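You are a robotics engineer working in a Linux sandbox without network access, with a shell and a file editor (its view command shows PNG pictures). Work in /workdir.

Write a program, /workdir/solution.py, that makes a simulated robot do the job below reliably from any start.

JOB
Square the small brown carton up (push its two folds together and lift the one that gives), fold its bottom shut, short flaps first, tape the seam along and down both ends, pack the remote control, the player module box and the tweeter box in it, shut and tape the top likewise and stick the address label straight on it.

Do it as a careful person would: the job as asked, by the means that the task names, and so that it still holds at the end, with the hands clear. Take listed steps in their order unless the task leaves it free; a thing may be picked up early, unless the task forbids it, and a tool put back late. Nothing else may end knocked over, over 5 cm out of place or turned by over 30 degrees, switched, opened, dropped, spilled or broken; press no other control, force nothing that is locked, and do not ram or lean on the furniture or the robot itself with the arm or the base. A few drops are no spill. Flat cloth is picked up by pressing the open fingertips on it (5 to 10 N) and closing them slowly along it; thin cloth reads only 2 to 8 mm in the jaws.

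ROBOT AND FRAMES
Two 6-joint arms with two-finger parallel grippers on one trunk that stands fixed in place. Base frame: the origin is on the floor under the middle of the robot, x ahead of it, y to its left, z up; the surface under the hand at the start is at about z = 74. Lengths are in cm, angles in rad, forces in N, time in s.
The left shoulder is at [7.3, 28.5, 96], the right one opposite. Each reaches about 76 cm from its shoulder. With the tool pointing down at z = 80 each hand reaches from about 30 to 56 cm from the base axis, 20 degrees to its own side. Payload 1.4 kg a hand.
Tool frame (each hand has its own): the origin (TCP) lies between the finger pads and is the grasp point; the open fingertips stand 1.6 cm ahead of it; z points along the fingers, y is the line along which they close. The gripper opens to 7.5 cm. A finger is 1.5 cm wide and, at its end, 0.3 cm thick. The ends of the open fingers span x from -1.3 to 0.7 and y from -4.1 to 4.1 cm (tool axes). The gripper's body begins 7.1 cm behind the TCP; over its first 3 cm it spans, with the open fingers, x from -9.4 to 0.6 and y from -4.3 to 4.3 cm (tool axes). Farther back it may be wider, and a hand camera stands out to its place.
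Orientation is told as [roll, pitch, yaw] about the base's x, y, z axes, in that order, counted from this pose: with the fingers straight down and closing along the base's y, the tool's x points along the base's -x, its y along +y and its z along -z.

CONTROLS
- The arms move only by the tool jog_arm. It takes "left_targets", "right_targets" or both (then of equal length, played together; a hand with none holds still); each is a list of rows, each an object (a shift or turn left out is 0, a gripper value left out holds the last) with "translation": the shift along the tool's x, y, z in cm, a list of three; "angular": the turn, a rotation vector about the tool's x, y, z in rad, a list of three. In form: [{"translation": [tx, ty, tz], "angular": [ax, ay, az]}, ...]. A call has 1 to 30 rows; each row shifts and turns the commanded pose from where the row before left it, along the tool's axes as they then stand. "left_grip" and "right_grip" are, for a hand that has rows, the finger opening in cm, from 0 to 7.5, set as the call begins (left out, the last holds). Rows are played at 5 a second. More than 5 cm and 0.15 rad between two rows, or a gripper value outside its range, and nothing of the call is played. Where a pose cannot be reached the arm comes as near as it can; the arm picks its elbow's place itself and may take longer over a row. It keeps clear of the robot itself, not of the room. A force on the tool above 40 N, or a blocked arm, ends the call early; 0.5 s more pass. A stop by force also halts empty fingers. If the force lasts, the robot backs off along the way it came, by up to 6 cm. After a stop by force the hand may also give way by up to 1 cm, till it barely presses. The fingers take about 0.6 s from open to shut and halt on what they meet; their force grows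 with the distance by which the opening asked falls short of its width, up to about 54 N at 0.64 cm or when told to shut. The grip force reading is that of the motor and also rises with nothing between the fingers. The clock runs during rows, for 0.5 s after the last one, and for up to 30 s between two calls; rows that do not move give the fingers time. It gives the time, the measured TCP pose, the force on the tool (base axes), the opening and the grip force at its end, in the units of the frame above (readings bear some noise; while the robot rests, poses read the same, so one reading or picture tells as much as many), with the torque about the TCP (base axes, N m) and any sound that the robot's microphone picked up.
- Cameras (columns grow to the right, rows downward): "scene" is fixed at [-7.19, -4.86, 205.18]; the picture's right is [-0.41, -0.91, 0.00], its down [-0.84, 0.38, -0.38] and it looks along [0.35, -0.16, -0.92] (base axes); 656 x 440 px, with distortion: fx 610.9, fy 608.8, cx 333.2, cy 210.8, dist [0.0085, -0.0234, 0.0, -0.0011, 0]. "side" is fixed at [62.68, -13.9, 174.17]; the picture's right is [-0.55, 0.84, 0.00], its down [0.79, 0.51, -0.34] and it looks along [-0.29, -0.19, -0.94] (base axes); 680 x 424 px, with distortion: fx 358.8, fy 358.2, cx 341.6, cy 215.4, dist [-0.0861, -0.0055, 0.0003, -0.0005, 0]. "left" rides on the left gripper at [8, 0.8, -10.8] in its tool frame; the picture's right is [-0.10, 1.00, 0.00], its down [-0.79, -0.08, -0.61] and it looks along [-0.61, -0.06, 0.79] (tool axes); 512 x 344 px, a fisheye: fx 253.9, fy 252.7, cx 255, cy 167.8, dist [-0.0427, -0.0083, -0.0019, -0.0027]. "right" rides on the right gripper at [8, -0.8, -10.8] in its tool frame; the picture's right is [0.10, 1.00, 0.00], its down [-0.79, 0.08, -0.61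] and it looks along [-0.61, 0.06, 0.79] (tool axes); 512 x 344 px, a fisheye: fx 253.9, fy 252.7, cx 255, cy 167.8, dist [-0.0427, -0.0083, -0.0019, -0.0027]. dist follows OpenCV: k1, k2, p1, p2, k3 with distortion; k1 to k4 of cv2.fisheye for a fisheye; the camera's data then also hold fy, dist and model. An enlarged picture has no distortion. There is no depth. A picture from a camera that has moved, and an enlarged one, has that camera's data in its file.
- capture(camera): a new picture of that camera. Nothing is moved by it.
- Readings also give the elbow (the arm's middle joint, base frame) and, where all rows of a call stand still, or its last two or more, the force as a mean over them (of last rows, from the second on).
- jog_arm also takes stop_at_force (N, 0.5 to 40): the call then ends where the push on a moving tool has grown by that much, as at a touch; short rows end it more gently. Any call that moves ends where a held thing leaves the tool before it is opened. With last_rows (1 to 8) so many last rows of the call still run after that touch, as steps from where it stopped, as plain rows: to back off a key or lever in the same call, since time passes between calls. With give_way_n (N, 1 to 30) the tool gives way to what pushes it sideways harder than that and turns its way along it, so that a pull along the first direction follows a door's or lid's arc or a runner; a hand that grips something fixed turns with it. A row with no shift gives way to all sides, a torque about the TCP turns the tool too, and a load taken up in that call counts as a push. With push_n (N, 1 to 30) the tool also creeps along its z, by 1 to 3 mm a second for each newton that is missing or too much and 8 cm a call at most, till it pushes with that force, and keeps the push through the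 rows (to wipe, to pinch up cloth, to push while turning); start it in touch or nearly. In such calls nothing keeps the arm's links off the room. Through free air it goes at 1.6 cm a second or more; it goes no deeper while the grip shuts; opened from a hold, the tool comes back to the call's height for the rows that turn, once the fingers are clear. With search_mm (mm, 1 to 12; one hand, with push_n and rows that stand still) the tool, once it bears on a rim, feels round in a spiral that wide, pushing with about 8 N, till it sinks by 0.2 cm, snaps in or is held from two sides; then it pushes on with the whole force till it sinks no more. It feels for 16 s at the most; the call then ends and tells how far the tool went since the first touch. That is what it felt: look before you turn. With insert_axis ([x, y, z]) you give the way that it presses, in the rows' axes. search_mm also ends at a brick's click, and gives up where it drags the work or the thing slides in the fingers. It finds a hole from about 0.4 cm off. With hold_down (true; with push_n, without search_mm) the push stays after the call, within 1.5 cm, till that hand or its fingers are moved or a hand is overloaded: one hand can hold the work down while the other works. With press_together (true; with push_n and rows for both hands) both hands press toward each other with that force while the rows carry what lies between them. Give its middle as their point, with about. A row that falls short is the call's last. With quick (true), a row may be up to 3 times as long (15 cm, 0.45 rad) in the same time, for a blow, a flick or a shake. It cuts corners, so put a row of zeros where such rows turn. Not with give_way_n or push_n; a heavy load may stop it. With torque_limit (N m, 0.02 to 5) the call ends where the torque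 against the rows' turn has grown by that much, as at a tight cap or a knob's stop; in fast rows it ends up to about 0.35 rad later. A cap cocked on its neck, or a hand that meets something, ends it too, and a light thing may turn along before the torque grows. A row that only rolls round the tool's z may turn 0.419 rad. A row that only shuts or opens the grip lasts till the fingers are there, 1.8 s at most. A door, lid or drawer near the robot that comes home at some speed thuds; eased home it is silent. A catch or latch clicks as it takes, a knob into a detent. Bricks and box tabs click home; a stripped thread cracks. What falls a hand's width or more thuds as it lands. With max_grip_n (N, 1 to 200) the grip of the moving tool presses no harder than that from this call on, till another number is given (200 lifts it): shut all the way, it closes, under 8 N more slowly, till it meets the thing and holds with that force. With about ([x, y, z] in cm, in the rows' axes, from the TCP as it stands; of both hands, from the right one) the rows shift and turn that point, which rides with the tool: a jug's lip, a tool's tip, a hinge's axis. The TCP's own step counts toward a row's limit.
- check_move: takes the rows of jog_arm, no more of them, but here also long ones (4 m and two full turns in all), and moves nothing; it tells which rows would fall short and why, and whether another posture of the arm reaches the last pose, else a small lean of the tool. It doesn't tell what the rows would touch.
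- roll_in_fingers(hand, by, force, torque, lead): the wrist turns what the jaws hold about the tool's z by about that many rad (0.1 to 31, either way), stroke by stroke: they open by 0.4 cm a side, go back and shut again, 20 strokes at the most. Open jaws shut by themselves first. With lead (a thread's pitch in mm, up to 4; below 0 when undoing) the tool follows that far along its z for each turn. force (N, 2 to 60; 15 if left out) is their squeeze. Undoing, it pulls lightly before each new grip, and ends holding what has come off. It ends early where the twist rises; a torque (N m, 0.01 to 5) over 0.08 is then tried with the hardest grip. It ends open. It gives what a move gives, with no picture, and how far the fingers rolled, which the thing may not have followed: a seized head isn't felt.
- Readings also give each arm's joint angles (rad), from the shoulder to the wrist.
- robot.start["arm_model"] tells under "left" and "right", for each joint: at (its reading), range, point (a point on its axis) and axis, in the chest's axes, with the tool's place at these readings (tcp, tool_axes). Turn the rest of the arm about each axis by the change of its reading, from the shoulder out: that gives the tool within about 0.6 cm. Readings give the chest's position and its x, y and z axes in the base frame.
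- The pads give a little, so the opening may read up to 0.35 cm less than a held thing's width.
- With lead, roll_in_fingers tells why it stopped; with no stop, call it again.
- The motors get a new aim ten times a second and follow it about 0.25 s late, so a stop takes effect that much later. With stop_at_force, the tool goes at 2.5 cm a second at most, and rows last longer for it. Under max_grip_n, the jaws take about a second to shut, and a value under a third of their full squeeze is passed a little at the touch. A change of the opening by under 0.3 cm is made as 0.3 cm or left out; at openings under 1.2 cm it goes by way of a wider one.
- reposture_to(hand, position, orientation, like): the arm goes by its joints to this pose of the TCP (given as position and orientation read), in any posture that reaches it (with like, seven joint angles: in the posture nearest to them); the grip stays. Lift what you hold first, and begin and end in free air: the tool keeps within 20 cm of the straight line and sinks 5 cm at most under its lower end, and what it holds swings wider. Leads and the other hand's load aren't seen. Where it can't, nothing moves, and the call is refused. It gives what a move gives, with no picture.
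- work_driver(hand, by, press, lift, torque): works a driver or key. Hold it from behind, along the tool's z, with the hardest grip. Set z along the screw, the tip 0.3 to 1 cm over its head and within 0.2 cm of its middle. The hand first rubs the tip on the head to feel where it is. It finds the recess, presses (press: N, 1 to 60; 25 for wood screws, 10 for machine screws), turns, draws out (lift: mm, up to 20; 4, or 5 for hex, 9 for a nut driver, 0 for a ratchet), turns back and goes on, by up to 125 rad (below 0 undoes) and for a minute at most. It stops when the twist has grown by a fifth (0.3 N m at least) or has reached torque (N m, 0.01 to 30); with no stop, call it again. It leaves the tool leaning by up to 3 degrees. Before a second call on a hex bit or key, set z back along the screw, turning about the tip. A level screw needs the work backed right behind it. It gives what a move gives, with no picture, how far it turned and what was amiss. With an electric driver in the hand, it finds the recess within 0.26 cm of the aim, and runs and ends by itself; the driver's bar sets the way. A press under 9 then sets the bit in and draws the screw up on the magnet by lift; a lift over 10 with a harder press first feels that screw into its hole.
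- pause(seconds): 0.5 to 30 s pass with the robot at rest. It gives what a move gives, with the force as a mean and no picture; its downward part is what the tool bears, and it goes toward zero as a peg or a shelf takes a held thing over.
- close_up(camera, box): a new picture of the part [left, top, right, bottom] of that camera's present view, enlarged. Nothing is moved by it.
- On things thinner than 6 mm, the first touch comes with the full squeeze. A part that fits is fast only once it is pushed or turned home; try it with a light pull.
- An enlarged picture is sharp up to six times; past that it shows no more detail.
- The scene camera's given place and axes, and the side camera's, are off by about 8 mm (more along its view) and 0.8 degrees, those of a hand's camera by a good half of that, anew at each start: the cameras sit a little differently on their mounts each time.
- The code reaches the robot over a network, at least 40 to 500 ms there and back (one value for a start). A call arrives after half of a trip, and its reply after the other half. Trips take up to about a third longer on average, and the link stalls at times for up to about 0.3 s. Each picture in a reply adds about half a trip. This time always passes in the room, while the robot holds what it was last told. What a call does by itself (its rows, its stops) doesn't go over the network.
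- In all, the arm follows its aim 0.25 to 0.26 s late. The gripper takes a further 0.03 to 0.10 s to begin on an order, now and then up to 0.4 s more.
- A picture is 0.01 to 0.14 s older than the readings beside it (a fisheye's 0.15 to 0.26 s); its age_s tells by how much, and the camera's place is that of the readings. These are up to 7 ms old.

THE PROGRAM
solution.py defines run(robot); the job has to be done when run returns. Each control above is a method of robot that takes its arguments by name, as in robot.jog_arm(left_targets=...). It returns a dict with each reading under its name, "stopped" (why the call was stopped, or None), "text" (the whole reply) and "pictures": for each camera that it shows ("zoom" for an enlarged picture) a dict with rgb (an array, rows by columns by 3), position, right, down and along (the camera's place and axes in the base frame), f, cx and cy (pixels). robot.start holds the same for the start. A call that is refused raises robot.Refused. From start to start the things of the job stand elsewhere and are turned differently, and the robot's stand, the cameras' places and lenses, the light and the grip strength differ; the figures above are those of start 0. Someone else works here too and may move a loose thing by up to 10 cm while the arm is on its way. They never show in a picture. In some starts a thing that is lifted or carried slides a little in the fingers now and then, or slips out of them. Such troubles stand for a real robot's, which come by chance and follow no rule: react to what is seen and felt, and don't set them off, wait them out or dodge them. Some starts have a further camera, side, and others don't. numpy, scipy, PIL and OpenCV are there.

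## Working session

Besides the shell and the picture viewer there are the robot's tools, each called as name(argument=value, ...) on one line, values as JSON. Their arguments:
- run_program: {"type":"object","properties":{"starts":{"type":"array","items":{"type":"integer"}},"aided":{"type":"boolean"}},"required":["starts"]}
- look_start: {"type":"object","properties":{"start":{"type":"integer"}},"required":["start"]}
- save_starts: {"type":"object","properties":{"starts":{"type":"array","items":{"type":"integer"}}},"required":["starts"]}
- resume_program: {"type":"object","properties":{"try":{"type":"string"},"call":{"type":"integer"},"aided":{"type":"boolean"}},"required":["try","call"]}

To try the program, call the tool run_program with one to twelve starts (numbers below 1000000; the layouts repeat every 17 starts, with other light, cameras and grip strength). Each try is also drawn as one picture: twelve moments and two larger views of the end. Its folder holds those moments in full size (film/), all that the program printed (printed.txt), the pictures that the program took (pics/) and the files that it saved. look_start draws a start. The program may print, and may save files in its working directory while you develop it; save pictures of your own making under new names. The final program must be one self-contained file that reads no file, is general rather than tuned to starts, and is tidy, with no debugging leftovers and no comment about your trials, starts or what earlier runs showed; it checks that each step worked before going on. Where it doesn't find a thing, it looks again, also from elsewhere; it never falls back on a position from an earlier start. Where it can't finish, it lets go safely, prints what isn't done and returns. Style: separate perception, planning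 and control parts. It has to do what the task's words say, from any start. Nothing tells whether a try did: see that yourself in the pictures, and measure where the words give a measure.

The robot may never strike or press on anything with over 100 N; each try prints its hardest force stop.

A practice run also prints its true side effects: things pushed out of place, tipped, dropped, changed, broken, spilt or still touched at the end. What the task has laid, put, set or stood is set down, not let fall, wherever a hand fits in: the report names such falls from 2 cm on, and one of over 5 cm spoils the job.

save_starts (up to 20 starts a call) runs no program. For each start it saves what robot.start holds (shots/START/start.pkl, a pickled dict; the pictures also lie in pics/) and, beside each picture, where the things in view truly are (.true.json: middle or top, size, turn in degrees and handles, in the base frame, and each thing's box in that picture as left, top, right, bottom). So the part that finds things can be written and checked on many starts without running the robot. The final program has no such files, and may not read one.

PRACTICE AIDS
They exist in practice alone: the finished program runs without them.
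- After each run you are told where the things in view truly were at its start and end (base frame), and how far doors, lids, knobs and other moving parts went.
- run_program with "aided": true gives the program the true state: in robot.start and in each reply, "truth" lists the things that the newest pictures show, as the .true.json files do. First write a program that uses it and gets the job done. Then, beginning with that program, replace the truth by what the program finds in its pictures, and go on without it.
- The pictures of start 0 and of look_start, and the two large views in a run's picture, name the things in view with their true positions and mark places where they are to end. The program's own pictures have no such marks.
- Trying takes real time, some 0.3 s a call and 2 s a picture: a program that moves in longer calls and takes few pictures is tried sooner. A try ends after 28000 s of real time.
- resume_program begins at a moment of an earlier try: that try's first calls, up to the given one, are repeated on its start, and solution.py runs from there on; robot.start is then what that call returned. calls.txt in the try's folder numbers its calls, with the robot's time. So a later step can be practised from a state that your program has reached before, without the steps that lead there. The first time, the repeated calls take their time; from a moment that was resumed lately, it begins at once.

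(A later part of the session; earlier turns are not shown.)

```bash
cd /workdir; for s in 16 8 15 6; do echo "--- $s"; cut -c1-170 runs/071_start$s/log.txt | grep -v "== .*zzz" | head -60; done
```

```text
--- 16
0 == survey t=0 cpu=1
29 == room t=42 cpu=10
31 siding remo l [40 -1] [45 18] 0s
49 held remo [0 -0.2] 1.00 [0.5 0.9 -0.2]
52 siding twee l [48 1] [21 -6] 0s
62 TEXT stop 5 (left hand): the held thing left the tool
62 TROUBLE a move was stopped pick_up:2651
69 see tweet rL rest0 [-0.4 0 -4]
69 siding twee l [48 2] [21 -6] 0s
107 == square t=176 cpu=45
116 TEXT stop 5 (right hand): the force on the tool passed its limit at 40 N
116 TROUBLE a move was stopped square_up:2761
133 TEXT stop 5 (right hand): the force on the tool passed its limit at 40 N
133 TROUBLE a move was stopped square_up:2761
149 TEXT stop 4 (right hand): the force on the tool passed its limit at 40 N
149 TROUBLE a move was stopped square_up:2761
166 TEXT stop 5 (right hand): the force on the tool passed its limit at 40 N
166 TROUBLE a move was stopped square_up:2761
182 TEXT stop 4 (right hand): the force on the tool passed its limit at 40 N
182 TROUBLE a move was stopped square_up:2761
199 TEXT stop 5 (right hand): the force on the tool passed its limit at 40 N
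199 TROUBLE a move was stopped square_up:2761
199 FAIL RuntimeError dev patience persist:3192
199 == fail t=266 cpu=54
--- 8
0 == survey t=0 cpu=1
2 fit scrilesi 0.59 [-0.7 0.4 1.6] sh2
29 == room t=42 cpu=10
31 siding remo l [42 7] [45 9] 0s
49 siding play r [32 -5] [60 -30] 0s
69 siding twee l [48 -6] [36 6] 0s
101 == square t=146 cpu=28
103 TROUBLE the hands have no room at the carton square_up:2759 approach:2405
109 TROUBLE the hands have no room at the carton square_up:2759 approach:2405
115 TROUBLE the hands have no room at the carton square_up:2759 approach:2405
121 TROUBLE the hands have no room at the carton square_up:2759 approach:2405
127 TROUBLE the hands have no room at the carton square_up:2759 approach:2405
133 TROUBLE the hands have no room at the carton square_up:2759 approach:2405
139 TROUBLE the hands have no room at the carton square_up:2759 approach:2405
139 FAIL RuntimeError dev patience persist:3192
139 == fail t=184 cpu=30
--- 15
0 == survey t=0 cpu=1
29 == room t=43 cpu=10
31 siding play l [30 -4] [42 12] 0s
49 siding twee r [42 -5] [57 -30] 0s
70 siding remo r [37 -14] [57 -42] 0s
118 == square t=226 cpu=50
120 tight square carto lift -1.08 r:obst:lower1@32
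148 == up1 t=278 cpu=53
162 tight up1 carto slide -0.37 pair/swept
174 tight up1 carto slide -0.44 pair/swept
186 tight up1 carto slide -0.65 pair/swept
198 TROUBLE the hands have no room at the carton stand_up:2809 raise_up:2783 approach:2405
204 TROUBLE there is no place with enough room stand_up:2809 raise_up:2782 raising_spot:2071 best_place:1976
210 TROUBLE there is no place with enough room stand_up:2809 raise_up:2782 raising_spot:2071 best_place:1976
216 TROUBLE there is no place with enough room stand_up:2809 raise_up:2782 raising_spot:2071 best_place:1976
222 TROUBLE there is no place with enough room stand_up:2809 raise_up:2782 raising_spot:2071 best_place:1976
228 TROUBLE there is no place with enough room stand_up:2809 raise_up:2782 raising_spot:2071 best_place:1976
234 TROUBLE there is no place with enough room stand_up:2809 raise_up:2782 raising_spot:2071 best_place:1976
234 FAIL RuntimeError dev patience persist:3192
234 == fail t=456 cpu=127
--- 6
0 == survey t=0 cpu=1
29 == room t=42 cpu=10
31 siding remo r [56 -10] [63 3] 0s
31 tight room remot lift 0.26 r:obst:lower1@9
45 held remo [0 0] 0.00 [-0.4 0.5 2]
46 held remo [-1.1 0.5] 2.00 [0.4 1.2 2.2]
48 held remo [0 -0] 0.00 [-0.1 1.5 2.2]
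79 == square t=99 cpu=20
109 == up1 t=137 cpu=24
128 == seal1 t=169 cpu=26
228 TROUBLE a flap does not fold seal:3057 crease:2937 check_flaps:2583
293 fit lescsi 0.43 [-0.2 -0.1 0.3] sh88 [90 90 90 90]
302 fit lescsi 0.37 [-0.3 -0 0.4] sh88 [90 90 90 90]
302 fit * lescsi 0.37 [-0.3 -0.2 0.5] sh88 [90 90 90 90]
327 done r.rr.r.s [39.6 -23.6 11.9] y-92 r90 Lt5
327 == about1 t=419 cpu=59
366 == seal2 t=473 cpu=66
418 fit lescsi 0.43 [-0.2 -0 0.4] sh89 [90 90 89 90]
418 displace [0.3 1.2 0] 1.37
443 done r.rr.r.s [40.2 -23 11.9] y93 r90 Lt5
443 == up2 t=580 cpu=77
476 == pack1 t=634 cpu=81
488 siding remo r [63 2] [41 -44] 0s
541 TEXT the right forearm leant on something, up to 5 N
542 TEXT the right forearm leant on something, up to 9 N
543 TEXT the right forearm leant on something, up to 10 N
544 TEXT the right forearm leant on something, up to 10 N
549 == pack2 t=716 cpu=97
563 siding play l [52 -1] [45 -4] 0s
622 == pack3 t=802 cpu=109
636 siding twee l [69 -6] [41 -4] 0s
650 held twee [-0.4 1.4] 0.00 [0.9 -0.5 -0.4]
651 held twee [-0 -0.1] 0.00 [0.9 -0.4 -0.4]
653 held twee [0.2 -0] 1.00 [0.5 -0.6 -0.5]
695 == seal3 t=882 cpu=121
723 flaps [1 33 1 103] true [1 34 0 113]
723 TROUBLE a flap does not fold seal:3057 tuck:2903 check_flaps:2583
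733 flaps [2 34 0 67] true [1 34 0 68]
815 flaps [32 87 21 85] true [32 87 21 85]
815 TROUBLE a flap does not fold seal:3057 crease:2937 check_flaps:2583
868 TROUBLE a flap does not fold seal:3059 crease:2937 check_flaps:2583
933 flaps [33 86 21 85] true [33 86 21 85]
933 TROUBLE a flap does not fold seal:3059 crease:2937 check_flaps:2583
986 TROUBLE a flap does not fold seal:3059 crease:2937 check_flaps:2583
1036 flaps [34 86 21 85] true [34 86 21 85]
1036 TROUBLE a flap does not fold seal:3059 crease:2937 check_flaps:2583
1036 FAIL RuntimeError dev patience persist:3192
1036 == fail t=1224 cpu=175
```

```bash
cd /workdir && for s in 1 4 10 11 12 5 17 31; do echo "--- $s"; cut -c1-140 runs/071_start$s/log.txt | egrep -v " (== |siding|fit |held)" | awk '{printf "%s | ", $0} END {print ""}'; done
```

```text
--- 1
67 TROUBLE a move was stopped pick_up:2651 | 74 see remot rL rest0 [-0 -0 1.2] | 156 judge 0.46 [0 -0.1 -0.4] | 165 see tape None | 320 done r.rr.r.s [39.7 -13.8 11.9] y-95 r90 | 411 displace [0.8 2.2 0] 1.46 | 436 done rr.rr.r.s [40.3 -11.3 11.9] y87 r90 | 482 tight pack1 remot lift 0.19 r:obst:ready0@30 | 499 see remot L rest0 [-0 0 0.5] | 499 tight pack1 remot lift 0.20 r:obst:ready0@30 | 516 see remot L rest0 [0 0 0.7] | 516 tight pack1 remot lift 0.24 r:obst:lower1@6 | 533 see remot L rest0 [0 0.2 0.8] | 533 tight pack1 remot lift 0.15 r:obst:lower1@6 | 550 see remot L rest0 [0 -0 0.5] | 550 TROUBLE the remote control cannot be picked up pack:3088 set_aside:2679 pick_up:2661 | 602 tight pack1 carto set_down -0.37 r:reach:lower2@0 | 619 TEXT the right forearm leant on something, up to 6 N | 620 TEXT the right forearm leant on something, up to 6 N | 621 TEXT the right forearm leant on something, up to 5 N | 674 tight pack2 carto set_down 0.05 r:avoid:set_down4@31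 | 706 see tweet [0 -0.1 -5.2] | 710 see tweet [0 -0.1 -5.3] | 746 TEXT the right forearm leant on something, up to 4 N | 785 tight seal3 carto back 0.03 l:other:back13@0/8:1.7 | 900 done r.sr.rrr.r.rs [38.9 -13.4 5] y81 r-90 | 986 lineup 0.23 true 0.62 | 1016 done r.srr.r.r.s [40.1 -13.8 5] y-96 r-90 | 
--- 4
131 see remot r moved3 [-0.1 -0 1.7] | 153 judge 0.43 0.43 [-0.1 -0.1 0.1] | 234 TROUBLE a flap does not fold seal:3057 crease:2937 check_flaps:2583 | 306 displace [0.6 1.5 0] 1.92 | 331 done r.rr.r.s [40.4 -21.9 11.9] y-85 r90 Rw87 | 422 displace [0.5 1.2 0] 1.32 | 447 done r.rr.r.s [40.6 -23.2 11.9] y94 r90 Rw87 | 541 TEXT the right forearm leant on something, up to 4 N | 542 TEXT the right forearm leant on something, up to 4 N | 543 TEXT the right forearm leant on something, up to 10 N | 544 TEXT the right forearm leant on something, up to 9 N | 545 TEXT the right forearm leant on something, up to 9 N | 725 tight seal3 carto back -0.68 l:other:back12@0/4:1.9 | 764 flaps [36 88 21 87] true [35 88 23 87] | 764 TROUBLE a flap does not fold seal:3057 crease:2937 check_flaps:2583 | 861 done r.sr.rr.r.s [38.6 -23.6 5] y83 r-90 Rw88 | 977 done r.sr.rr.r.s [40.2 -23.8 5] y-93 r-90 Rw88 | 
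--- 10
164 judge 0.43 0.44 [-0.1 0.1 0.4] | 228 TROUBLE a flap does not fold seal:3057 crease:2937 check_flaps:2583 | 297 lineup 0.29 true 0.62 | 327 done r.rr.r.s [39.7 -11.2 11.9] y-91 r90 | 443 done r.rr.r.s [40.1 -11.9 11.9] y89 r90 | 458 judge 0.12 0.68 [-0.1 -0 0.2] | 536 tight pack1 carto set_down -0.22 r:reach:lower2@0 | 553 TEXT the right forearm leant on something, up to 6 N | 554 TEXT the right forearm leant on something, up to 6 N | 555 TEXT the right forearm leant on something, up to 4 N | 609 tight pack2 carto set_down -0.17 r:reach:lower1@0 | 686 tight pack3 carto set_down -0.05 r:reach:lower3@0 | 782 TROUBLE a flap does not fold seal:3057 crease:2937 check_flaps:2583 | 846 lineup 0.26 true 0.64 | 876 done r.sr.rr.r.s [38.9 -11 5] y86 r-90 | 962 lineup 0.41 true 0.78 | 992 done r.sr.rr.r.s [39.9 -11.9 5] y-91 r-90 | 
--- 11
49 tight room remot lift 0.13 l:reach:set_down3@0 | 62 tight room remot leave 0.04 l:reach:ready0@0 | 315 done r.rr.r.s [39.6 -13.8 11.9] y-91 r90 | 406 displace [0.3 1.4 0] 1.18 | 431 done rr.r.r.r.rs [40 -12.2 11.9] y91 r90 | 446 judge 0.16 0.67 [0.1 -0.1 -0.2] | 490 tight pack1 remot lift -0.10 r:obst:ready0@30 | 504 tight pack1 remot leave -0.55 r:obst:set_down3@30 | 543 TEXT the right forearm leant on something, up to 7 N | 544 TEXT the right forearm leant on something, up to 7 N | 545 TEXT the right forearm leant on something, up to 6 N | 851 done r.sr.rr.r.s [38.3 -12.5 5] y87 r-90 | 968 done r.sr.rr.r.s [39.8 -13.8 5] y-91 r-90 | 1006 TEXT stop 5 (right hand): the force on the tool passed its limit at 40 N | 1006 TROUBLE a move was stopped stick_label:3156 move:2234 _play:2327 _jog:2341 _give_up:2357 | 1025 TEXT stop 4 (right hand): the force on the tool passed its limit at 40 N | 1025 TROUBLE a move was stopped stick_label:3156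 move:2234 _play:2327 _jog:2341 _give_up:2357 | 
--- 12
216 TROUBLE a flap does not fold seal:3057 crease:2937 check_flaps:2583 | 289 displace [0.7 1.6 0] 2.10 | 314 done r.rr.r.s [39.8 -12.3 11.9] y-87 r90 | 402 lineup -0.06 true 0.61 | 407 displace [0.9 1.9 0] 2.72 | 432 done r.rr.r.s [40.5 -11.9 11.9] y93 r90 | 543 TEXT the right forearm leant on something, up to 7 N | 544 TEXT the right forearm leant on something, up to 6 N | 545 TEXT the right forearm leant on something, up to 6 N | 771 TROUBLE a flap does not fold seal:3057 crease:2937 check_flaps:2583 | 901 done r.sr.rr.r.s [38.9 -12.5 5] y85 r-90 | 1018 done r.sr.rr.r.s [40 -12.8 5] y-92 r-90 | 1057 TEXT stop 5 (right hand): the force on the tool passed its limit at 40 N | 1057 TROUBLE a move was stopped stick_label:3156 move:2234 _play:2327 _jog:2341 _give_up:2357 | 
--- 5
330 done r.rr.r.s [37.7 -4.7 11.9] y-83 r90 | 448 done rr.r.r.s [38.2 -5.9 11.9] y97 r90 | 526 TEXT the right forearm leant on something, up to 7 N | 527 TEXT the right forearm leant on something, up to 6 N | 528 TEXT the right forearm leant on something, up to 5 N | 648 see tweet moved7 [-0.2 0 0.1] | 760 TROUBLE a flap does not fold seal:3057 crease:2937 check_flaps:2583 | 854 done r.srr.r.r.s [36.6 -6.2 5] y97 r-90 | 940 lineup -0.60 true 0.52 | 972 done r.sr.rr.r.s [38 -6.1 5] y-81 r-90 | 
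--- 17
44 see tweet r moved8 [-0.1 -0.1 1.1] | 47 see tweet L rest0 [-0.1 0 0.1] | 319 TEXT stop 4 (right hand): the force on the tool passed its limit at 40 N | 319 TROUBLE a move was stopped pick_up:2643 | 378 TROUBLE a move was stopped pick_up:2651 | 385 see tape rL rest0 [0 -0.1 1.3] | 388 flaps [50 90 56 90] true [53 87 53 87] | 448 lineup -0.76 true -0.51 | 479 done r.rr.r.s [42 -16.1 11.9] y-95 r90 | 571 displace [0.5 2.6 0] 2.18 | 625 TEXT stop 4 (right hand): the force on the tool passed its limit at 40 N | 625 TROUBLE a move was stopped pick_up:2643 | 683 displace [0.5 2.5 0] 1.00 | 737 TEXT stop 4 (right hand): the force on the tool passed its limit at 40 N | 737 TROUBLE a move was stopped pick_up:2643 | 790 lineup -0.93 true -0.59 | 796 displace [1.1 2.8 0] 2.83 | 821 done r.rr.r.s [42.2 -13.3 11.9] y87 r90 | 919 TEXT the right forearm leant on something, up to 8 N | 920 TEXT the right forearm leant on something, up to 8 N | 921 TEXT the right forearm leant on something, up to 6 N | 940 tight pack2 playe lift 0.22 r:obst:lower1@15 | 1021 see tweet [1.1 -0.6 1.2] | 1024 TROUBLE a move was stopped pick_up:2651 | 1031 see tweet rL moved3 rest1 [0.6 -2.2 22.1] | 1038 see tweet [-0.1 -2 1.5] | 1042 see tweet [-0 -1.5 1.6] | 1047 see tweet [0.2 -1.9 1.4] | 1052 see tweet [1.1 -3 2.8] | 1059 see tweet L moved4 rest0 [0.8 0 1.4] | 1064 see tweet [1 -0.2 1.3] | 1069 see tweet [1.1 -0.2 0.9] | 1071 TROUBLE a move was stopped pick_up:2651 | 1078 see tweet rL moved3 rest1 [0.3 -0.9 0.5] | 1085 see tweet [0.3 -1.2 1.6] | 1089 see tweet [0.3 -1.2 1.3] | 1094 see tweet [0.3 -1.5 1.3] | 1114 see tweet [0.6 -0.7 2.6] | 1272 lineup -0.83 true -0.44 | 1303 done r.rsr.rr.r.s [41.6 -15.8 5] y85 r-90 | 1389 lineup -0.76 true -0.45 | 1420 done r.rsr.r.r.s [41.9 -15.5 5] y-93 r-90 |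 
--- 31
373 done r.rr.r.s [39.9 -18.2 11.9] y-96 r90 | 489 done rr.r.r.s [40.2 -18.1 11.9] y88 r90 | 565 TEXT the right forearm leant on something, up to 7 N | 566 TEXT the right forearm leant on something, up to 7 N | 567 TEXT the right forearm leant on something, up to 6 N | 788 TROUBLE a flap does not fold seal:3057 crease:2937 check_flaps:2583 | 856 lineup 0.10 true 0.66 | 867 tight seal3 carto leave -0.20 r:self:set_down3@15 | 886 done r.srr.r.r.s [38.5 -17.7 5] y79 r-90 | 983 tight seal4 carto leave -0.30 r:self:set_down3@15 | 1002 done r.srr.r.r.s [40.1 -17.8 5] y-97 r-90 | 
```

```bash
cd /workdir && cat src/g3_carton.py src/g2_things.py
```

```text
# =============================================================================
# The job: squaring the carton up and turning it
# =============================================================================

FLAP_GRIP, CREASE_GRIP = 20, 30


def make_room(work):
    """Choose where to work, move aside the goods that lie there, and slide the flat carton into reach."""
    arms, world = work.arms, work.world
    work.spot, work.bed = work_spot(work.calibration, world)
    goal = squaring_spot(work.calibration, world, work.spot)
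    zone, moved = squaring_zone(world.carton, goal) + work_zone(work.spot), []
    for _ in range(8):
        crowding = in_the_way(world, zone, moved)
        apart, turned = distance(world.carton.foot, goal)
        if crowding:
            moved.append(min(crowding, key=lambda name: norm(origin(world.places[name]) - SHOULDER[LEFT])))
            set_aside(work, moved[-1], zone)
            continue
        if apart < 2.5 and turned < .12:
            return
        halfway = at(origin(blend(world.carton.foot, goal, .6))) @ attitude(world.carton.foot)
        stages = work.approach('carton', lambda carton: dragging(carton, goal), lambda carton: dragging(carton, halfway, [RIGHT]))
        work.review()
        if not in_the_way(world, zone, moved):
            work.play(stages, press=.4, drag=.4, leave=.6)
            world.carton = world.carton.placed(goal if LEFT in stages['drag'] else halfway)
            work.look('carton')
    raise Trouble('the flat carton does not come to its place')


def square_up(work):
    world = work.world

    def sheared(shear):
        return replace(world.carton, shear=shear).placed(lower_wall(world.carton) @ shift(WIDTH / 2 * np.cos(shear)))

    for attempt in range(10):
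        if abs(world.carton.shear - QUARTER) < .06:
            return
        if world.carton.shear < .3:
            stages = work.approach('carton', partial(squeezing, higher=(0, .12, -.12)[attempt % 3]))
            work.foresee(sheared(.5), sheared(FLAT))
            work.play(stages, lower=.5, pinch=.25, squeeze=.5)
            if attempt:
                work.play(stages, strain=.5)
            work.play(stages, lift=.25, leave=.4)
        else:
            stages = work.approach('carton', bending)
            work.foresee(sheared(1.5), sheared(1), world.carton)
            work.play(stages, lower=.5, push=.35, clear=.8, bend=.35)
            time.sleep(3)
            work.play(stages, leave=.35)
        work.judge()
    raise Trouble('the carton does not stay square')


def pinch_flaps(work, force, *hands):
    if not .15 < work.arms.shut(force, *hands) < 1:
        raise Trouble('the jaws miss a flap')


def raise_up(work):
    """Turn the lying carton by a quarter onto the work spot."""
    bring(work, raising_spot(work.calibration, work.world, work.spot))
    stages = work.approach('carton', *(partial(raising, goal=work.spot, hand=hand) for hand in HANDS))
    hand, = stages['reach']
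    work.foresee(work.world.carton.rolled().placed(work.spot), work.world.carton)
    work.play(stages, reach=.5)
    pinch_flaps(work, FLAP_GRIP, hand)
    work.play(stages, swing=.6)
    work.arms.grip({hand: 1.6})
    work.play(stages, settle=.3)
    work.arms.grip({hand: 4.5})
    work.play(stages, leave=.6)
    work.judge()


def lay_down(work):
    """Turn the upright carton by a quarter."""
    stages = work.approach('carton', partial(tipping, goal=work.bed))
    work.foresee(work.world.carton.rolled().placed(work.bed), work.world.carton)
    work.play(stages, pinch=.3, swing=.5, lower=.3, leave=.4)
    work.judge()


def stand_up(work):
    """Turn the carton by quarters, its near side going up, until it stands with an open mouth on top."""
    world = work.world
    for _ in range(6):
        if not world.carton.upright:
            raise_up(work)
        elif world.carton.flaps[NEAR] > NEARLY_SHUT:
            lay_down(work)
        else:
            return
    raise Trouble('the carton does not stand up')


def true_up(work):
    """Make the upright tube square again, since handling lets it spring back."""
    world = work.world
    for _ in range(3):
        if work.room(truing(world.carton, work.spot), 'carton') < 0:
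            centre(work)
        stages = work.approach('carton', partial(truing, goal=work.spot))
        work.foresee(replace(world.carton, shear=QUARTER).placed(work.spot), world.carton)
        work.play(stages, lower=.6)
        pinch_flaps(work, FLAP_GRIP, *HANDS)
        work.play(stages, twist=.3)
        work.arms.grip(dict.fromkeys(HANDS, 3))
        work.play(stages, leave=.7)
        work.judge()
        if abs(world.carton.shear - QUARTER) < .07:
            return
    raise Trouble('the carton does not stand square')


def spread(work, flaps):
    """Straighten two opposite flaps, if one leans into the mouth."""
    world = work.world
    for _ in range(3):
        if max(world.carton.flaps[flap] for flap in flaps) > .15:
            stages = work.approach('carton', partial(spreading, flaps=flaps), partial(spreading, flaps=flaps[::-1]))
            work.foresee(world.carton.folded(dict.fromkeys(flaps, 0)), world.carton)
            work.play(stages, lower=.4)
            work.arms.push(stages['bend'], 2.5)
            work.play(stages, leave=.5)
            world.carton = read_flaps(world, work.judge())


def slide(work, goal, *plans):
    obstacles = work.world.obstacles('carton', *GOODS)
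    stages, carton = work.approach('carton', *(partial(plan, obstacles=obstacles) for plan in plans)), work.world.carton
    work.foresee(*map(carton.placed, blend(carton.foot, goal, [1, .67, .33, 0])))
    work.play(stages, pinch=.4, slide=.45, leave=.6)
    work.judge()


def bring(work, goal):
    """Slide the carton to a place, in as many strokes as it takes."""
    for _ in range(4):
        carton = work.world.carton
        apart, turned = distance(carton.foot, goal)
        if apart < 2.5 and turned < .12:
            return
        slide(work, goal, *(partial(sliding, goal=place, quarters=quarters) for place in blend(carton.foot, goal, [1, .67, .33])
                            for quarters in ((0, 1, -1) if carton.upright and turned > .5 else (0,))))


def centre(work):
    bring(work, work.spot)


def turn_about(work):
    """Turn the shut carton end for end, in strokes."""
    world = work.world
    for _ in range(7):
        turned = wrap(world.carton.yaw - heading(work.spot) - QUARTER) + QUARTER
        strokes = [stroke for stroke in HALF_TURN if stroke[0] > turned + .3]
        if not strokes:
            world.carton = replace(world.carton, yaw=wrap(world.carton.yaw + np.pi))
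            return
        goal = work.spot @ turn(Z, strokes[0][0])
        slide(work, goal, partial(sliding, goal=goal, quarters=strokes[0][1]))
    raise Trouble('the carton does not turn')


# =============================================================================
# The job: taking things and putting them down
# =============================================================================

GOODS_GRIP, GUN_GRIP, LABEL_GRIP = 12, 200, 15


def load_of(name, foot, opening):
    """A thing as a load in jaws so far open. A box that has tumbled may be held by other faces than usual."""
    if name == GUN:
        return Load(name, foot, HANDLE_WIDTH, place_balls(GUN_LYING, GUN_BALLS), GUN_WEIGHT, apply(GUN_LYING, GUN_BALANCE))
    length, _, height = size = GOODS[name][0]
    width = size[np.argmin(abs(size - opening))]
    return Load(name, foot, width, np.array([[x, 0, height / 2, 2.4] for x in (2 - length / 2, 0, length / 2 - 2)]), .8)


def pick_up(work, hand, name, plan, busy=False):
    """Take a thing by a plan, whose stages are returned. If it slides in the fingers, it is taken anew."""
    arms, places = work.arms, work.world.places
    for _ in range(4):
        stages = work.approach(name, plan, busy=busy)
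        expected, opening = places[name], arms.opening(hand)
        work.play(stages, lower=.5)
        work.glance(name, 0)
        if distance(expected, places[name])[0] < 1.3 and arms.miss(hand)[2] < .8:
            held = inverse(arms.aims[hand].pose) @ expected
            arms.loads[hand] = load_of(name, held, arms.shut(GUN_GRIP if name == GUN else GOODS_GRIP, hand))
            if arms.holds(hand):
                work.world.held.add(name)
                work.world.lost.discard(name)
                work.play(stages, lift=.4)
                if not has_slid(work.regard(hand), held):
                    return stages
                put_down(work, hand, expected, busy)
                continue
            work.release(hand, places[name], opening)
        work.play(stages, ready=1)
        work.review()
        work.world.lost.add(name)
        work.look(name, stay=busy)
    raise Trouble(f'the {name} cannot be picked up')


def has_slid(load, before):
    apart, turned = distance(inverse(before), inverse(load.pose))
    return max(apart, 8 * turned) > (1.3 if load.name == GUN else 2.4)


def put_down(work, hand, place, busy=False):
    work.go_to(laying(hand, work.regard(hand), place), {hand: 0}, busy)
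    stages = chosen(laying(hand, work.regard(hand), place), {hand: 0})
    work.play(stages, set_down=.4)
    work.release(hand, place, work.arms.opening(hand) + 2.4)
    work.play(stages, leave=.7)


def set_aside(work, name, zone=Boxes(), taker=None):
    hand, goal = siding(work.calibration, work.world, name, zone, taker)
    stages = pick_up(work, hand, name, lambda place: carrying(hand, name, place, goal))
    landing = stages['set_down'][hand][-1].pose @ work.arms.loads[hand].pose
    put_down(work, hand, goal @ turn(Z, np.pi * (landing[:3, 0] @ goal[:3, 0] < 0)) @ RESTS[name][rest_of(name, landing)])


def make_way(work, name, ways):
    """Set aside the one of the goods that most hinders these ways to work on a thing. Tells whether any did."""
    world = work.world
    numbers, free = choose(work.calibration, ways, world.obstacles(name, *GOODS))
    rooms = {other: work.room(ways, name, *GOODS.keys() - {other}) for other in world.goods() if other not in {name, *work.immovable}}
    if not rooms or min(rooms.values()) > min(free - .5, .5):
        return False
    hindrance, before = min(rooms, key=rooms.get), work.immovable
    work.immovable = before | {name, hindrance}
    set_aside(work, hindrance, footprint(work.calibration, ways, numbers) + work_zone(work.spot))
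    work.immovable = before
    return True


def let_go(work):
    """Draw the hands back from whatever they touch, and put back what they still hold. A label has to stay in the hand."""
    arms = work.arms
    for hand in HANDS:
        pose = arms.pose(hand)
        if hand in arms.loads and not arms.holds(hand):
            work.world.lost |= {arms.loads[hand].name} - {'label'}
            work.release(hand, on_table(*planar(pose @ arms.loads[hand].pose)), 2.5)
        arms.move({hand: [pose]}, .5)
        if hand not in arms.loads and .1 < arms.opening(hand) < 1:
            arms.grip({hand: 2.5})
    for hand in HANDS:
        work.play(work.plan(backing_off(hand, arms.pose(hand), arms.opening(hand))), leave=.5)
        arms.trim(hand)
    for hand, load in list(arms.loads.items()):
        if load.name != 'label':
            put_down(work, hand, work.world.places[load.name])
```

```bash
cd /workdir && grep -n "def squeezing" -A75 src/d2_plans.py | cut -d- -f2- | head -82; cat dev/hist.py; python3 dev/hist.py 071_start16 110 118;  python3 dev/hist.py 071_start4 95 112 | cut -c1-220
```

```text
35:def squeezing(carton, higher=0.):
    """The fingertips push the two folds together, and the right one lifts its fold as it gives.

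    A push opens the tube only between its two layers. So each hand leans outward and
    stands on the table with one finger, which puts the other one's edge at that height.
    """
    frame, lean, yaw = lower_wall(carton), .62, span(-.6, .6, .3)
    ways = {}
    for hand, side in SIDE.items():
        def fold(angle):
            return vec(side * LENGTH / 2, 0, CARD) + (side > 0) * WIDTH * vec(np.cos(angle), 0, np.sin(angle))

        def aim(angle, force=0., down=0., off=vec()):
            pose = frame @ tip_at(fold(angle) + off * [side, 1, 1], posture(QUARTER + yaw, 0, side * lean), edge)
            return pushing(pose, rotate(frame, -side * force * vec(np.cos(.41 * angle), 0, np.sin(.41 * angle)) - down * Z), edge)

        opening = max((fold(FLAT)[2] + higher) / np.sin(lean) - 2 * TIP_HALF[1], 0)
        edge, rest = TIP + side * (opening / 2 + TIP_HALF[1]) * Y, 2. * (side < 0)
        ways[hand] = Ways(opening, -abs(yaw), ready=[aim(FLAT, off=vec(2, 0, 4))],
                          lower=[aim(FLAT, off=1.6 * X), aim(FLAT, down=4, off=1.6 * X)],
                          pinch=[aim(FLAT, 3, 4), aim(FLAT, 10, 4), aim(.17, 10, rest)],
                          squeeze=[aim(.17, 17, rest)], strain=[aim(.17, 25, rest)],
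                          lift=[aim(*step, rest) for step in ((.22, 17), (.34, 15), (.52, 12), (.78, 8), (1.05, 5), (1.35, 4))],
                          leave=[aim(1.2), aim(.55), aim(.5, off=vec(2, 0, 2))])
    return ways


def bending(carton):
    """The right jaws straddle the upper right corner and bend the tube past square, by as much as it springs back.

    The left fingers keep it from sliding until the pressure from above does.
    """
    frame = lower_wall(carton)
    tilt, lean = grid(span(-.3, .6, .1), [-.1, 0, .1])
    opening = 4.5

    def corner(angle, force=vec(), off=vec()):
        point = vec(10 + 11.8 * np.cos(angle) + .5 * np.sin(angle), 0, .3 + 11.8 * np.sin(angle) - .3 * np.cos(angle))
        postures = posture(QUARTER, tilt, lean + np.arcsin(2.2 * np.sin(max(angle, QUARTER)) / opening))
        return pushing(frame @ tip_at(point + off, postures, TIP - opening / 2 * Y), rotate(frame, force))

    def stop(off=vec(), force=vec()):
        return pushing(frame @ tip_at(vec(-10.4, 0, .4) + off, posture(QUARTER, tilt, lean - .6)), rotate(frame, force))

    start, liking = carton.shear, -abs(tilt - .1) - 8 * abs(lean)
    held, away = stop(force=vec(2, 0, -1)), stop(vec(-8, 0, 13))
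    return {LEFT: Ways(0, liking, ready=[stop(vec(-2, 0, 3))], lower=[stop(vec(-1.2))], push=[held] * 4,
                       clear=[stop(vec(-2.5, 0, 1.5)), away], bend=[away] * 2, leave=[away] * 3),
            RIGHT: Ways(opening, liking, ready=[corner(start, off=vec(3.5, 0, 4))], lower=[corner(start, off=vec(2.5, 0, .5))],
                        push=[corner(angle, -2 * X, .7 * Z) for angle in np.linspace(start + .1, 1.71, 4)],
                        clear=[corner(1.75, vec(-2, 0, -6))] * 2, bend=[corner(angle, vec(-1, 0, -5)) for angle in (2.05, 2.42)],
                        leave=[corner(2.05), corner(1.55), corner(1.5, off=vec(2, 0, 4))])}


def clasp(side, reach, tilt, lean, swivel):
    """Tool poses, in a frame across the carton, with the fingertips on the wall at this side."""
    return touch(side * reach * X, side * X, posture(QUARTER, tilt, side * lean) @ turn(Z, swivel))


def turning_over(carton, goal, shares, clearance):
    """Poses of the carton's middle as its near side goes up, with its lowest edge just above the table."""
    poses = blend(carton.foot, goal, shares) @ turn(X, -QUARTER * np.array(shares))
    rims = passing(carton.boxes().rim_points(), carton.middle, [poses])
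    return raised(poses, TABLE_Z + np.array(clearance) - rims[..., 2].min(1))


def flap_grip(carton, flap, along, slant):
    """Tool poses with the jaws round a flap's edge, slanted along it to the right or away from the robot."""
    return carton.hinges()[flap] @ turn(Z, np.pi * (flap >= FAR)) @ shift(along, 0, FLAP - 1.4) @ posture(0, slant)


def raising(carton, goal, hand):
    """A hand lifts the lying carton by its upper near flap and stands it on its far edge.

    From there it tips upright with the flap loose between the jaws.
    """
"""hist.py run from to : poses of calls in the carton's frame"""
import sys; sys.path.insert(0,'/workdir/dev')
from data import *
np.set_printoptions(precision=1)
run,a,b=sys.argv[1],int(sys.argv[2]),int(sys.argv[3])
f=[x for x in glob.glob(f'/workdir/runs/{run}/state_*.pkl')]; w=pickle.load(open(max(f,key=os.path.getmtime),'rb'))[1]
for n,step,cmd,aims,r,loads,hs in stream(f'/workdir/runs/{run}/hist.pkl'):
    if a<=n<=b:
        for h in hs:
            A=w.calibration.arm(h); q=read_joints(r,h); P=A.pose(q); qc=solve_joints(h,cmd[h])[0]
            B=Arm(h,np.r_[np.zeros(6),-1,np.zeros(5)]).balls(qc,r[h+'_grip_width']); g=TRUNK.gap(B[:,:3])-B[:,3]; g[UPPER_ARM]=99; g2=ball_gaps(B[:HAND_BALLS],B[UPPER_ARM])
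            print(n,h[0],getattr(aims[h],'name',''),'tip',apply(P,TIP),'z',P[:3,2],'y',P[:3,1],'qc',qc,'w',r[h+'_grip_width'],'F',np.array(r[h+'_ft_force']),f'trunk {g.min():.1f}@{g.argmin()} arm {g2.min():.1f}')
110 l  tip [43.1  4.6 78.5] z [ 0.2 -0.5 -0.8] y [-0.3  0.8 -0.6] qc [-0.8  0.5  2.  -0.2  0.   0.1] w 0.0 F [-1.8 -0.1  2.5] trunk 13.3@30 arm 15.8
110 r  tip [ 33.7 -33.2  78.5] z [ 0.4  0.4 -0.8] y [0.6 0.5 0.6] qc [ 0.2  0.8  1.4  1.  -0.  -0.3] w 1.0 F [ 3.6 -1.2 -4.5] trunk 15.7@41 arm 17.7
115 l lower tip [42.4  4.  73.9] z [ 0.2 -0.5 -0.8] y [-0.3  0.8 -0.6] qc [-0.4  0.6  2.   0.   0.4 -0.8] w 0.0 F [-1.7  1.2  6.5] trunk 13.2@30 arm 16.1
115 r lower tip [ 33.6 -33.1  74.4] z [ 0.4  0.4 -0.8] y [0.6 0.6 0.6] qc [-0.5  0.3  2.5  0.1 -0.6  0.3] w 0.96 F [ 1.4 -1.7  5.6] trunk 4.5@30 arm 11.1
116 l pinch tip [42.5  3.7 74.2] z [ 0.2 -0.5 -0.8] y [-0.3  0.8 -0.6] qc [-0.4  0.8  2.  -0.1  0.3 -0.8] w 0.0 F [ 1.4 -0.7 -2.7] trunk 11.3@30 arm 15.9
116 r pinch tip [ 33.8 -32.6  74.5] z [ 0.4  0.4 -0.8] y [0.6 0.6 0.6] qc [-0.5  0.5  2.5 -0.1 -0.5  0.3] w 1.0 F [-0.1  0.1  0. ] trunk 2.8@30 arm 10.6
117 l  tip [42.5  3.5 74.2] z [ 0.2 -0.5 -0.8] y [-0.3  0.8 -0.6] qc [-0.4  0.7  2.  -0.1  0.4 -0.9] w 0.0 F [-0.3  0.5  0. ] trunk 12.4@30 arm 16.0
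118 r  tip [ 33.8 -32.4  74.5] z [ 0.4  0.4 -0.8] y [0.6 0.5 0.6] qc [-0.5  0.5  2.5 -0.1 -0.6  0.4] w 1.0 F [-1.1 -2.3 -1.3] trunk 3.7@30 arm 10.5
95 l leave tip [42.9 -7.2 80.4] z [ 0.3 -0.4 -0.9] y [ 0.8  0.6 -0. ] qc [-0.8  0.9  1.5  0.3  0.1  0.2] w 0.0 F [-0.4  0.4 -2. ] trunk 14.3@41 arm 19.3
95 r leave tip [ 39.9 -25.   79.9] z [ 0. -0. -1.] y [-0.4  0.9 -0. ] qc [ 0.2  0.7  1.8  0.7 -0.  -0.2] w 0.0 F [ 2.7 -0.4 -1. ] trunk 13.9@30 arm 17.5
102 l  tip [44.6  1.5 78.3] z [-0.1 -0.6 -0.8] y [ 0.2  0.8 -0.6] qc [-0.8  0.8  1.4  0.4  0.1  0.2] w 0.0 F [-12.3   3.1   1.6] trunk 14.4@41 arm 19.9
102 r  tip [ 35.7 -36.2  78.3] z [ 0.4  0.4 -0.8] y [0.6 0.6 0.6] qc [ 0.2  0.6  1.7  0.8 -0.  -0.2] w 0.99 F [ 2.   0.1 -0.6] trunk 15.9@41 arm 15.6
107 l lower tip [44.1  0.9 73.8] z [-0.1 -0.6 -0.8] y [ 0.2  0.8 -0.6] qc [-0.4  1.   1.2  0.8  0.6 -0.2] w 0.0 F [0.6 0.9 6.5] trunk 14.9@41 arm 20.2
107 r lower tip [ 35.4 -36.2  74.4] z [ 0.4  0.4 -0.8] y [0.6 0.6 0.6] qc [-0.6  0.4  2.3  0.3 -0.6  0.3] w 0.98 F [ 1.5 -1.9  7.4] trunk 6.5@30 arm 13.4
108 l pinch tip [44.3 -0.9 74.4] z [-0.1 -0.6 -0.8] y [ 0.2  0.8 -0.6] qc [-0.4  1.1  1.2  0.7  0.6 -0.1] w 0.0 F [10.2  9.2 -0.9] trunk 14.9@41 arm 20.8
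108 r pinch tip [ 35.9 -34.2  76.3] z [ 0.4  0.4 -0.8] y [0.6 0.6 0.6] qc [-0.6  0.6  2.3  0.1 -0.6  0.2] w 0.92 F [ -3.4 -12.1  -0.9] trunk 5.1@30 arm 13.3
109 l squeeze tip [44.2 -1.2 74.2] z [-0.1 -0.6 -0.8] y [ 0.2  0.8 -0.6] qc [-0.5  1.1  1.2  0.6  0.8 -0.2] w 0.0 F [ 6.8 17.8  0.6] trunk 14.6@41 arm 21.1
109 r squeeze tip [ 35.9 -34.   76.4] z [ 0.4  0.4 -0.8] y [0.6 0.6 0.6] qc [-0.5  0.5  2.3  0.2 -0.8  0.4] w 0.9 F [ -8.3 -18.6   3.5] trunk 5.8@30 arm 12.5
110 l lift tip [44.3 -0.6 74. ] z [-0.1 -0.6 -0.8] y [ 0.2  0.8 -0.6] qc [-0.6  1.1  1.2  0.5  0.9 -0.3] w 0.0 F [-3.8  5.4  1. ] trunk 14.5@41 arm 21.1
110 r lift tip [ 38.3 -23.3  87.9] z [ 0.4  0.4 -0.8] y [0.6 0.5 0.6] qc [-0.4  0.5  2.4  0.3 -0.9  0.4] w 0.99 F [ 4.1 -4.8  0.1] trunk 5.6@30 arm 10.9
111 l leave tip [44.1  1.4 75.6] z [-0.1 -0.6 -0.8] y [ 0.2  0.8 -0.6] qc [-0.5  1.1  1.2  0.6  0.7 -0.2] w 0.0 F [ 5.1 -2.4 -3.5] trunk 14.7@41 arm 21.0
111 r leave tip [ 35.6 -35.   82.5] z [ 0.4  0.4 -0.8] y [0.6 0.6 0.6] qc [-0.1  0.1  2.3  0.4 -0.5  0.7] w 0.99 F [ 0.2  0.7 -2.6] trunk 12.8@30 arm 13.3
```

```bash
cd /workdir && sed -n 3135,3165p dev/sol.py; cat dev/near.py | head -20; grep -n "^11[5-8]\b\|^ *11[5-8]" runs/071_start16/calls.txt | cut -c1-300; python3 dev/hist.py 071_start11 1003 1007 | cut -c1-200;  python3 dev/hist.py 071_start17 314 320 | cut -c1-200; python3 dev/hist.py 071_start16 132 133 | cut -c1-200; python3 dev/hist.py 071_start16 148 149 | cut -c1-200
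```

```text
    work.sight('carton', pictures)
    return fit_label(work.world, label_seat(work.world.carton, hand, half), 0, pictures, work.calibration)


def stick_label(work):
    world, stuck = work.world, None
    if work.label_hold and not work.arms.loads:
        stuck = stuck_label(work)
    if stuck is None:
        if not work.arms.loads:
            centre(work)
            spot, *work.label_hold = label_hold(work.calibration, world)
            bring(work, spot)
            take_label(work, *work.label_hold[0])
        lay_label(work, *work.label_hold[0], work.label_hold[1])
        stuck = stuck_label(work)
    if stuck is None:
        raise Trouble('the label does not show on the lid')
    on_lid = inverse(world.carton.top) @ stuck
    dabs = work.approach('carton', *(partial(smoothing, label=on_lid, hand=hand) for hand in (RIGHT, LEFT)))
    for stage in dabs.values():
        work.arms.move(stage, .5)


# =============================================================================
# The job: its steps in their order
# =============================================================================

def stand_clear(work):
    work.look_around(dict.fromkeys(HANDS, origin(work.world.carton.top)))

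"""near.py run calls...: which obstacle is nearest to each arm part"""
import sys; sys.path.insert(0,'/workdir/dev')
from data import *
np.set_printoptions(precision=1,suppress=True)
run=sys.argv[1]; ns=list(map(int,sys.argv[2:]))
fits=[f for f in stream(f'/workdir/runs/{run}/fits.pkl')]
for n,step,cmd,aims,r,loads,hs in stream(f'/workdir/runs/{run}/hist.pkl'):
    if n not in ns: continue
    f=([f for f in fits if f[0]<=n] or fits[:1])[-1]; w,cal=f[5],f[6]
    things={'walls':w.walls(),'trunk':TRUNK,'table':TABLE,'carton':f[7].boxes(),**{k[:6]:bulk(k,p) for k,p in w.places.items() if k not in w.held}}
    B={h:cal.arm(h).balls(read_joints(r,h),r[h+'_grip_width']) for h in HANDS}
    for h in hs:
        b=B[h]; o=[]
        for k,t in things.items():
            g=t.gap(b[:,:3])-b[:,3]
            if k=='trunk': g[UPPER_ARM]=99
            for part,sl in (('f',slice(0,16)),('h',slice(16,27)),('w',slice(27,28)),('c',slice(28,31)),('a',slice(31,None))):
                if g[sl].min()<3: o.append(f'{k}:{part}{g[sl].argmin()+sl.start} {g[sl].min():.1f}')
        g=ball_gaps(b,B[OTHER[h]])
        print(n,h[0],getattr(aims[h],'name',''),*o,f'other@{g.argmin()} {g.min():.1f}','q',read_joints(r,h))
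115:115 187.1 s jog_arm
116:116 188.7 s jog_arm
117:117 189.7 s jog_arm
118:118 190.6 s jog_arm
1004 r ready tip [ 36.3 -13.6  87.9] z [ 0. -0. -1.] y [-0.5  0.9 -0. ] qc [0.5 0.5 1.5 1.1 0.  0. ] w 0.0 F [6.6 4.4 1.1] trunk 15.5@41 arm 12.7
1005 r dab 0 tip [ 36.1 -13.7  86.3] z [-0. -0. -1.] y [-0.5  0.9 -0. ] qc [0.5 0.5 1.5 1.1 0.  0. ] w 0.0 F [ 0.  -0.1 -1.6] trunk 15.5@41 arm 12.7
1006 r dab 1 tip [ 34.6 -10.2  84.2] z [-0. -0. -1.] y [-0.5  0.9 -0. ] qc [0.5 0.5 1.6 1.1 0.  0. ] w 0.0 F [ 0.4 -0.8  0.2] trunk 15.4@41 arm 13.1
1007 l  tip [ 23.8   8.  108.1] z [ 0.1 -0.7 -0.7] y [ 0.2  0.7 -0.7] qc [-0.4 -0.3  1.8  1.1  0.7 -0.5] w 0.7 F [0.8 0.1 0.2] trunk 15.6@30 arm 11.6
314 r  tip [ 10.3 -52.6  81.5] z [ 0.3 -0.  -1. ] y [-0.2 -1.  -0. ] qc [-0.1  0.5  1.2  1.3 -0.6  0.6] w 5.05 F [-0.2 -2.9 -0.6] trunk 16.1@41 arm 14.4
319 r lower tip [ 10.  -52.1  75. ] z [ 0.3 -0.1 -1. ] y [-0.2 -1.  -0. ] qc [-1.8  0.1  2.5  0.6 -0.3  1.5] w 5.05 F [-0.2 -0.5 -0.3] trunk 3.0@15 arm 10.4
320 l  tip [ 42.5 -12.9  92.8] z [-0.1 -0.7 -0.7] y [ 1.  -0.1  0. ] qc [-0.7  0.8  1.1  0.8  0.7  0.7] w 4.01 F [ 6.8 -3.9  5.6] trunk 14.3@41 arm 21.8
132 l lower tip [42.3  4.2 73.9] z [ 0.2 -0.5 -0.8] y [-0.3  0.8 -0.6] qc [-0.4  0.6  2.   0.   0.4 -0.8] w 0.0 F [-0.8  0.6  7.7] trunk 12.9@30 arm 16.1
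132 r lower tip [ 33.3 -32.9  74.4] z [ 0.4  0.4 -0.8] y [0.6 0.5 0.6] qc [-0.5  0.3  2.5  0.1 -0.6  0.3] w 0.96 F [-1.5 -3.   9.9] trunk 4.3@30 arm 11.0
133 l pinch tip [42.3  3.5 74.2] z [ 0.2 -0.5 -0.8] y [-0.3  0.8 -0.6] qc [-0.4  0.8  2.  -0.1  0.3 -0.8] w 0.0 F [ 6.  -3.2 -2.3] trunk 11.2@30 arm 15.8
133 r pinch tip [ 33.5 -32.3  74.5] z [ 0.4  0.4 -0.8] y [0.6 0.5 0.6] qc [-0.5  0.5  2.5 -0.1 -0.5  0.3] w 1.0 F [-0.2  1.3 -1.1] trunk 2.8@30 arm 10.6
149 l lower tip [42.7  3.9 74.3] z [ 0.2 -0.5 -0.8] y [-0.3  0.8 -0.6] qc [-0.4  0.6  2.   0.   0.4 -0.8] w 0.0 F [ 0.3  0.2 -0.2] trunk 13.0@30 arm 16.1
149 r lower tip [ 33.5 -33.   74.5] z [ 0.4  0.4 -0.8] y [0.6 0.5 0.6] qc [-0.5  0.3  2.5  0.1 -0.6  0.3] w 1.0 F [ 0.6 -0.4 -0.2] trunk 4.3@30 arm 11.0
```

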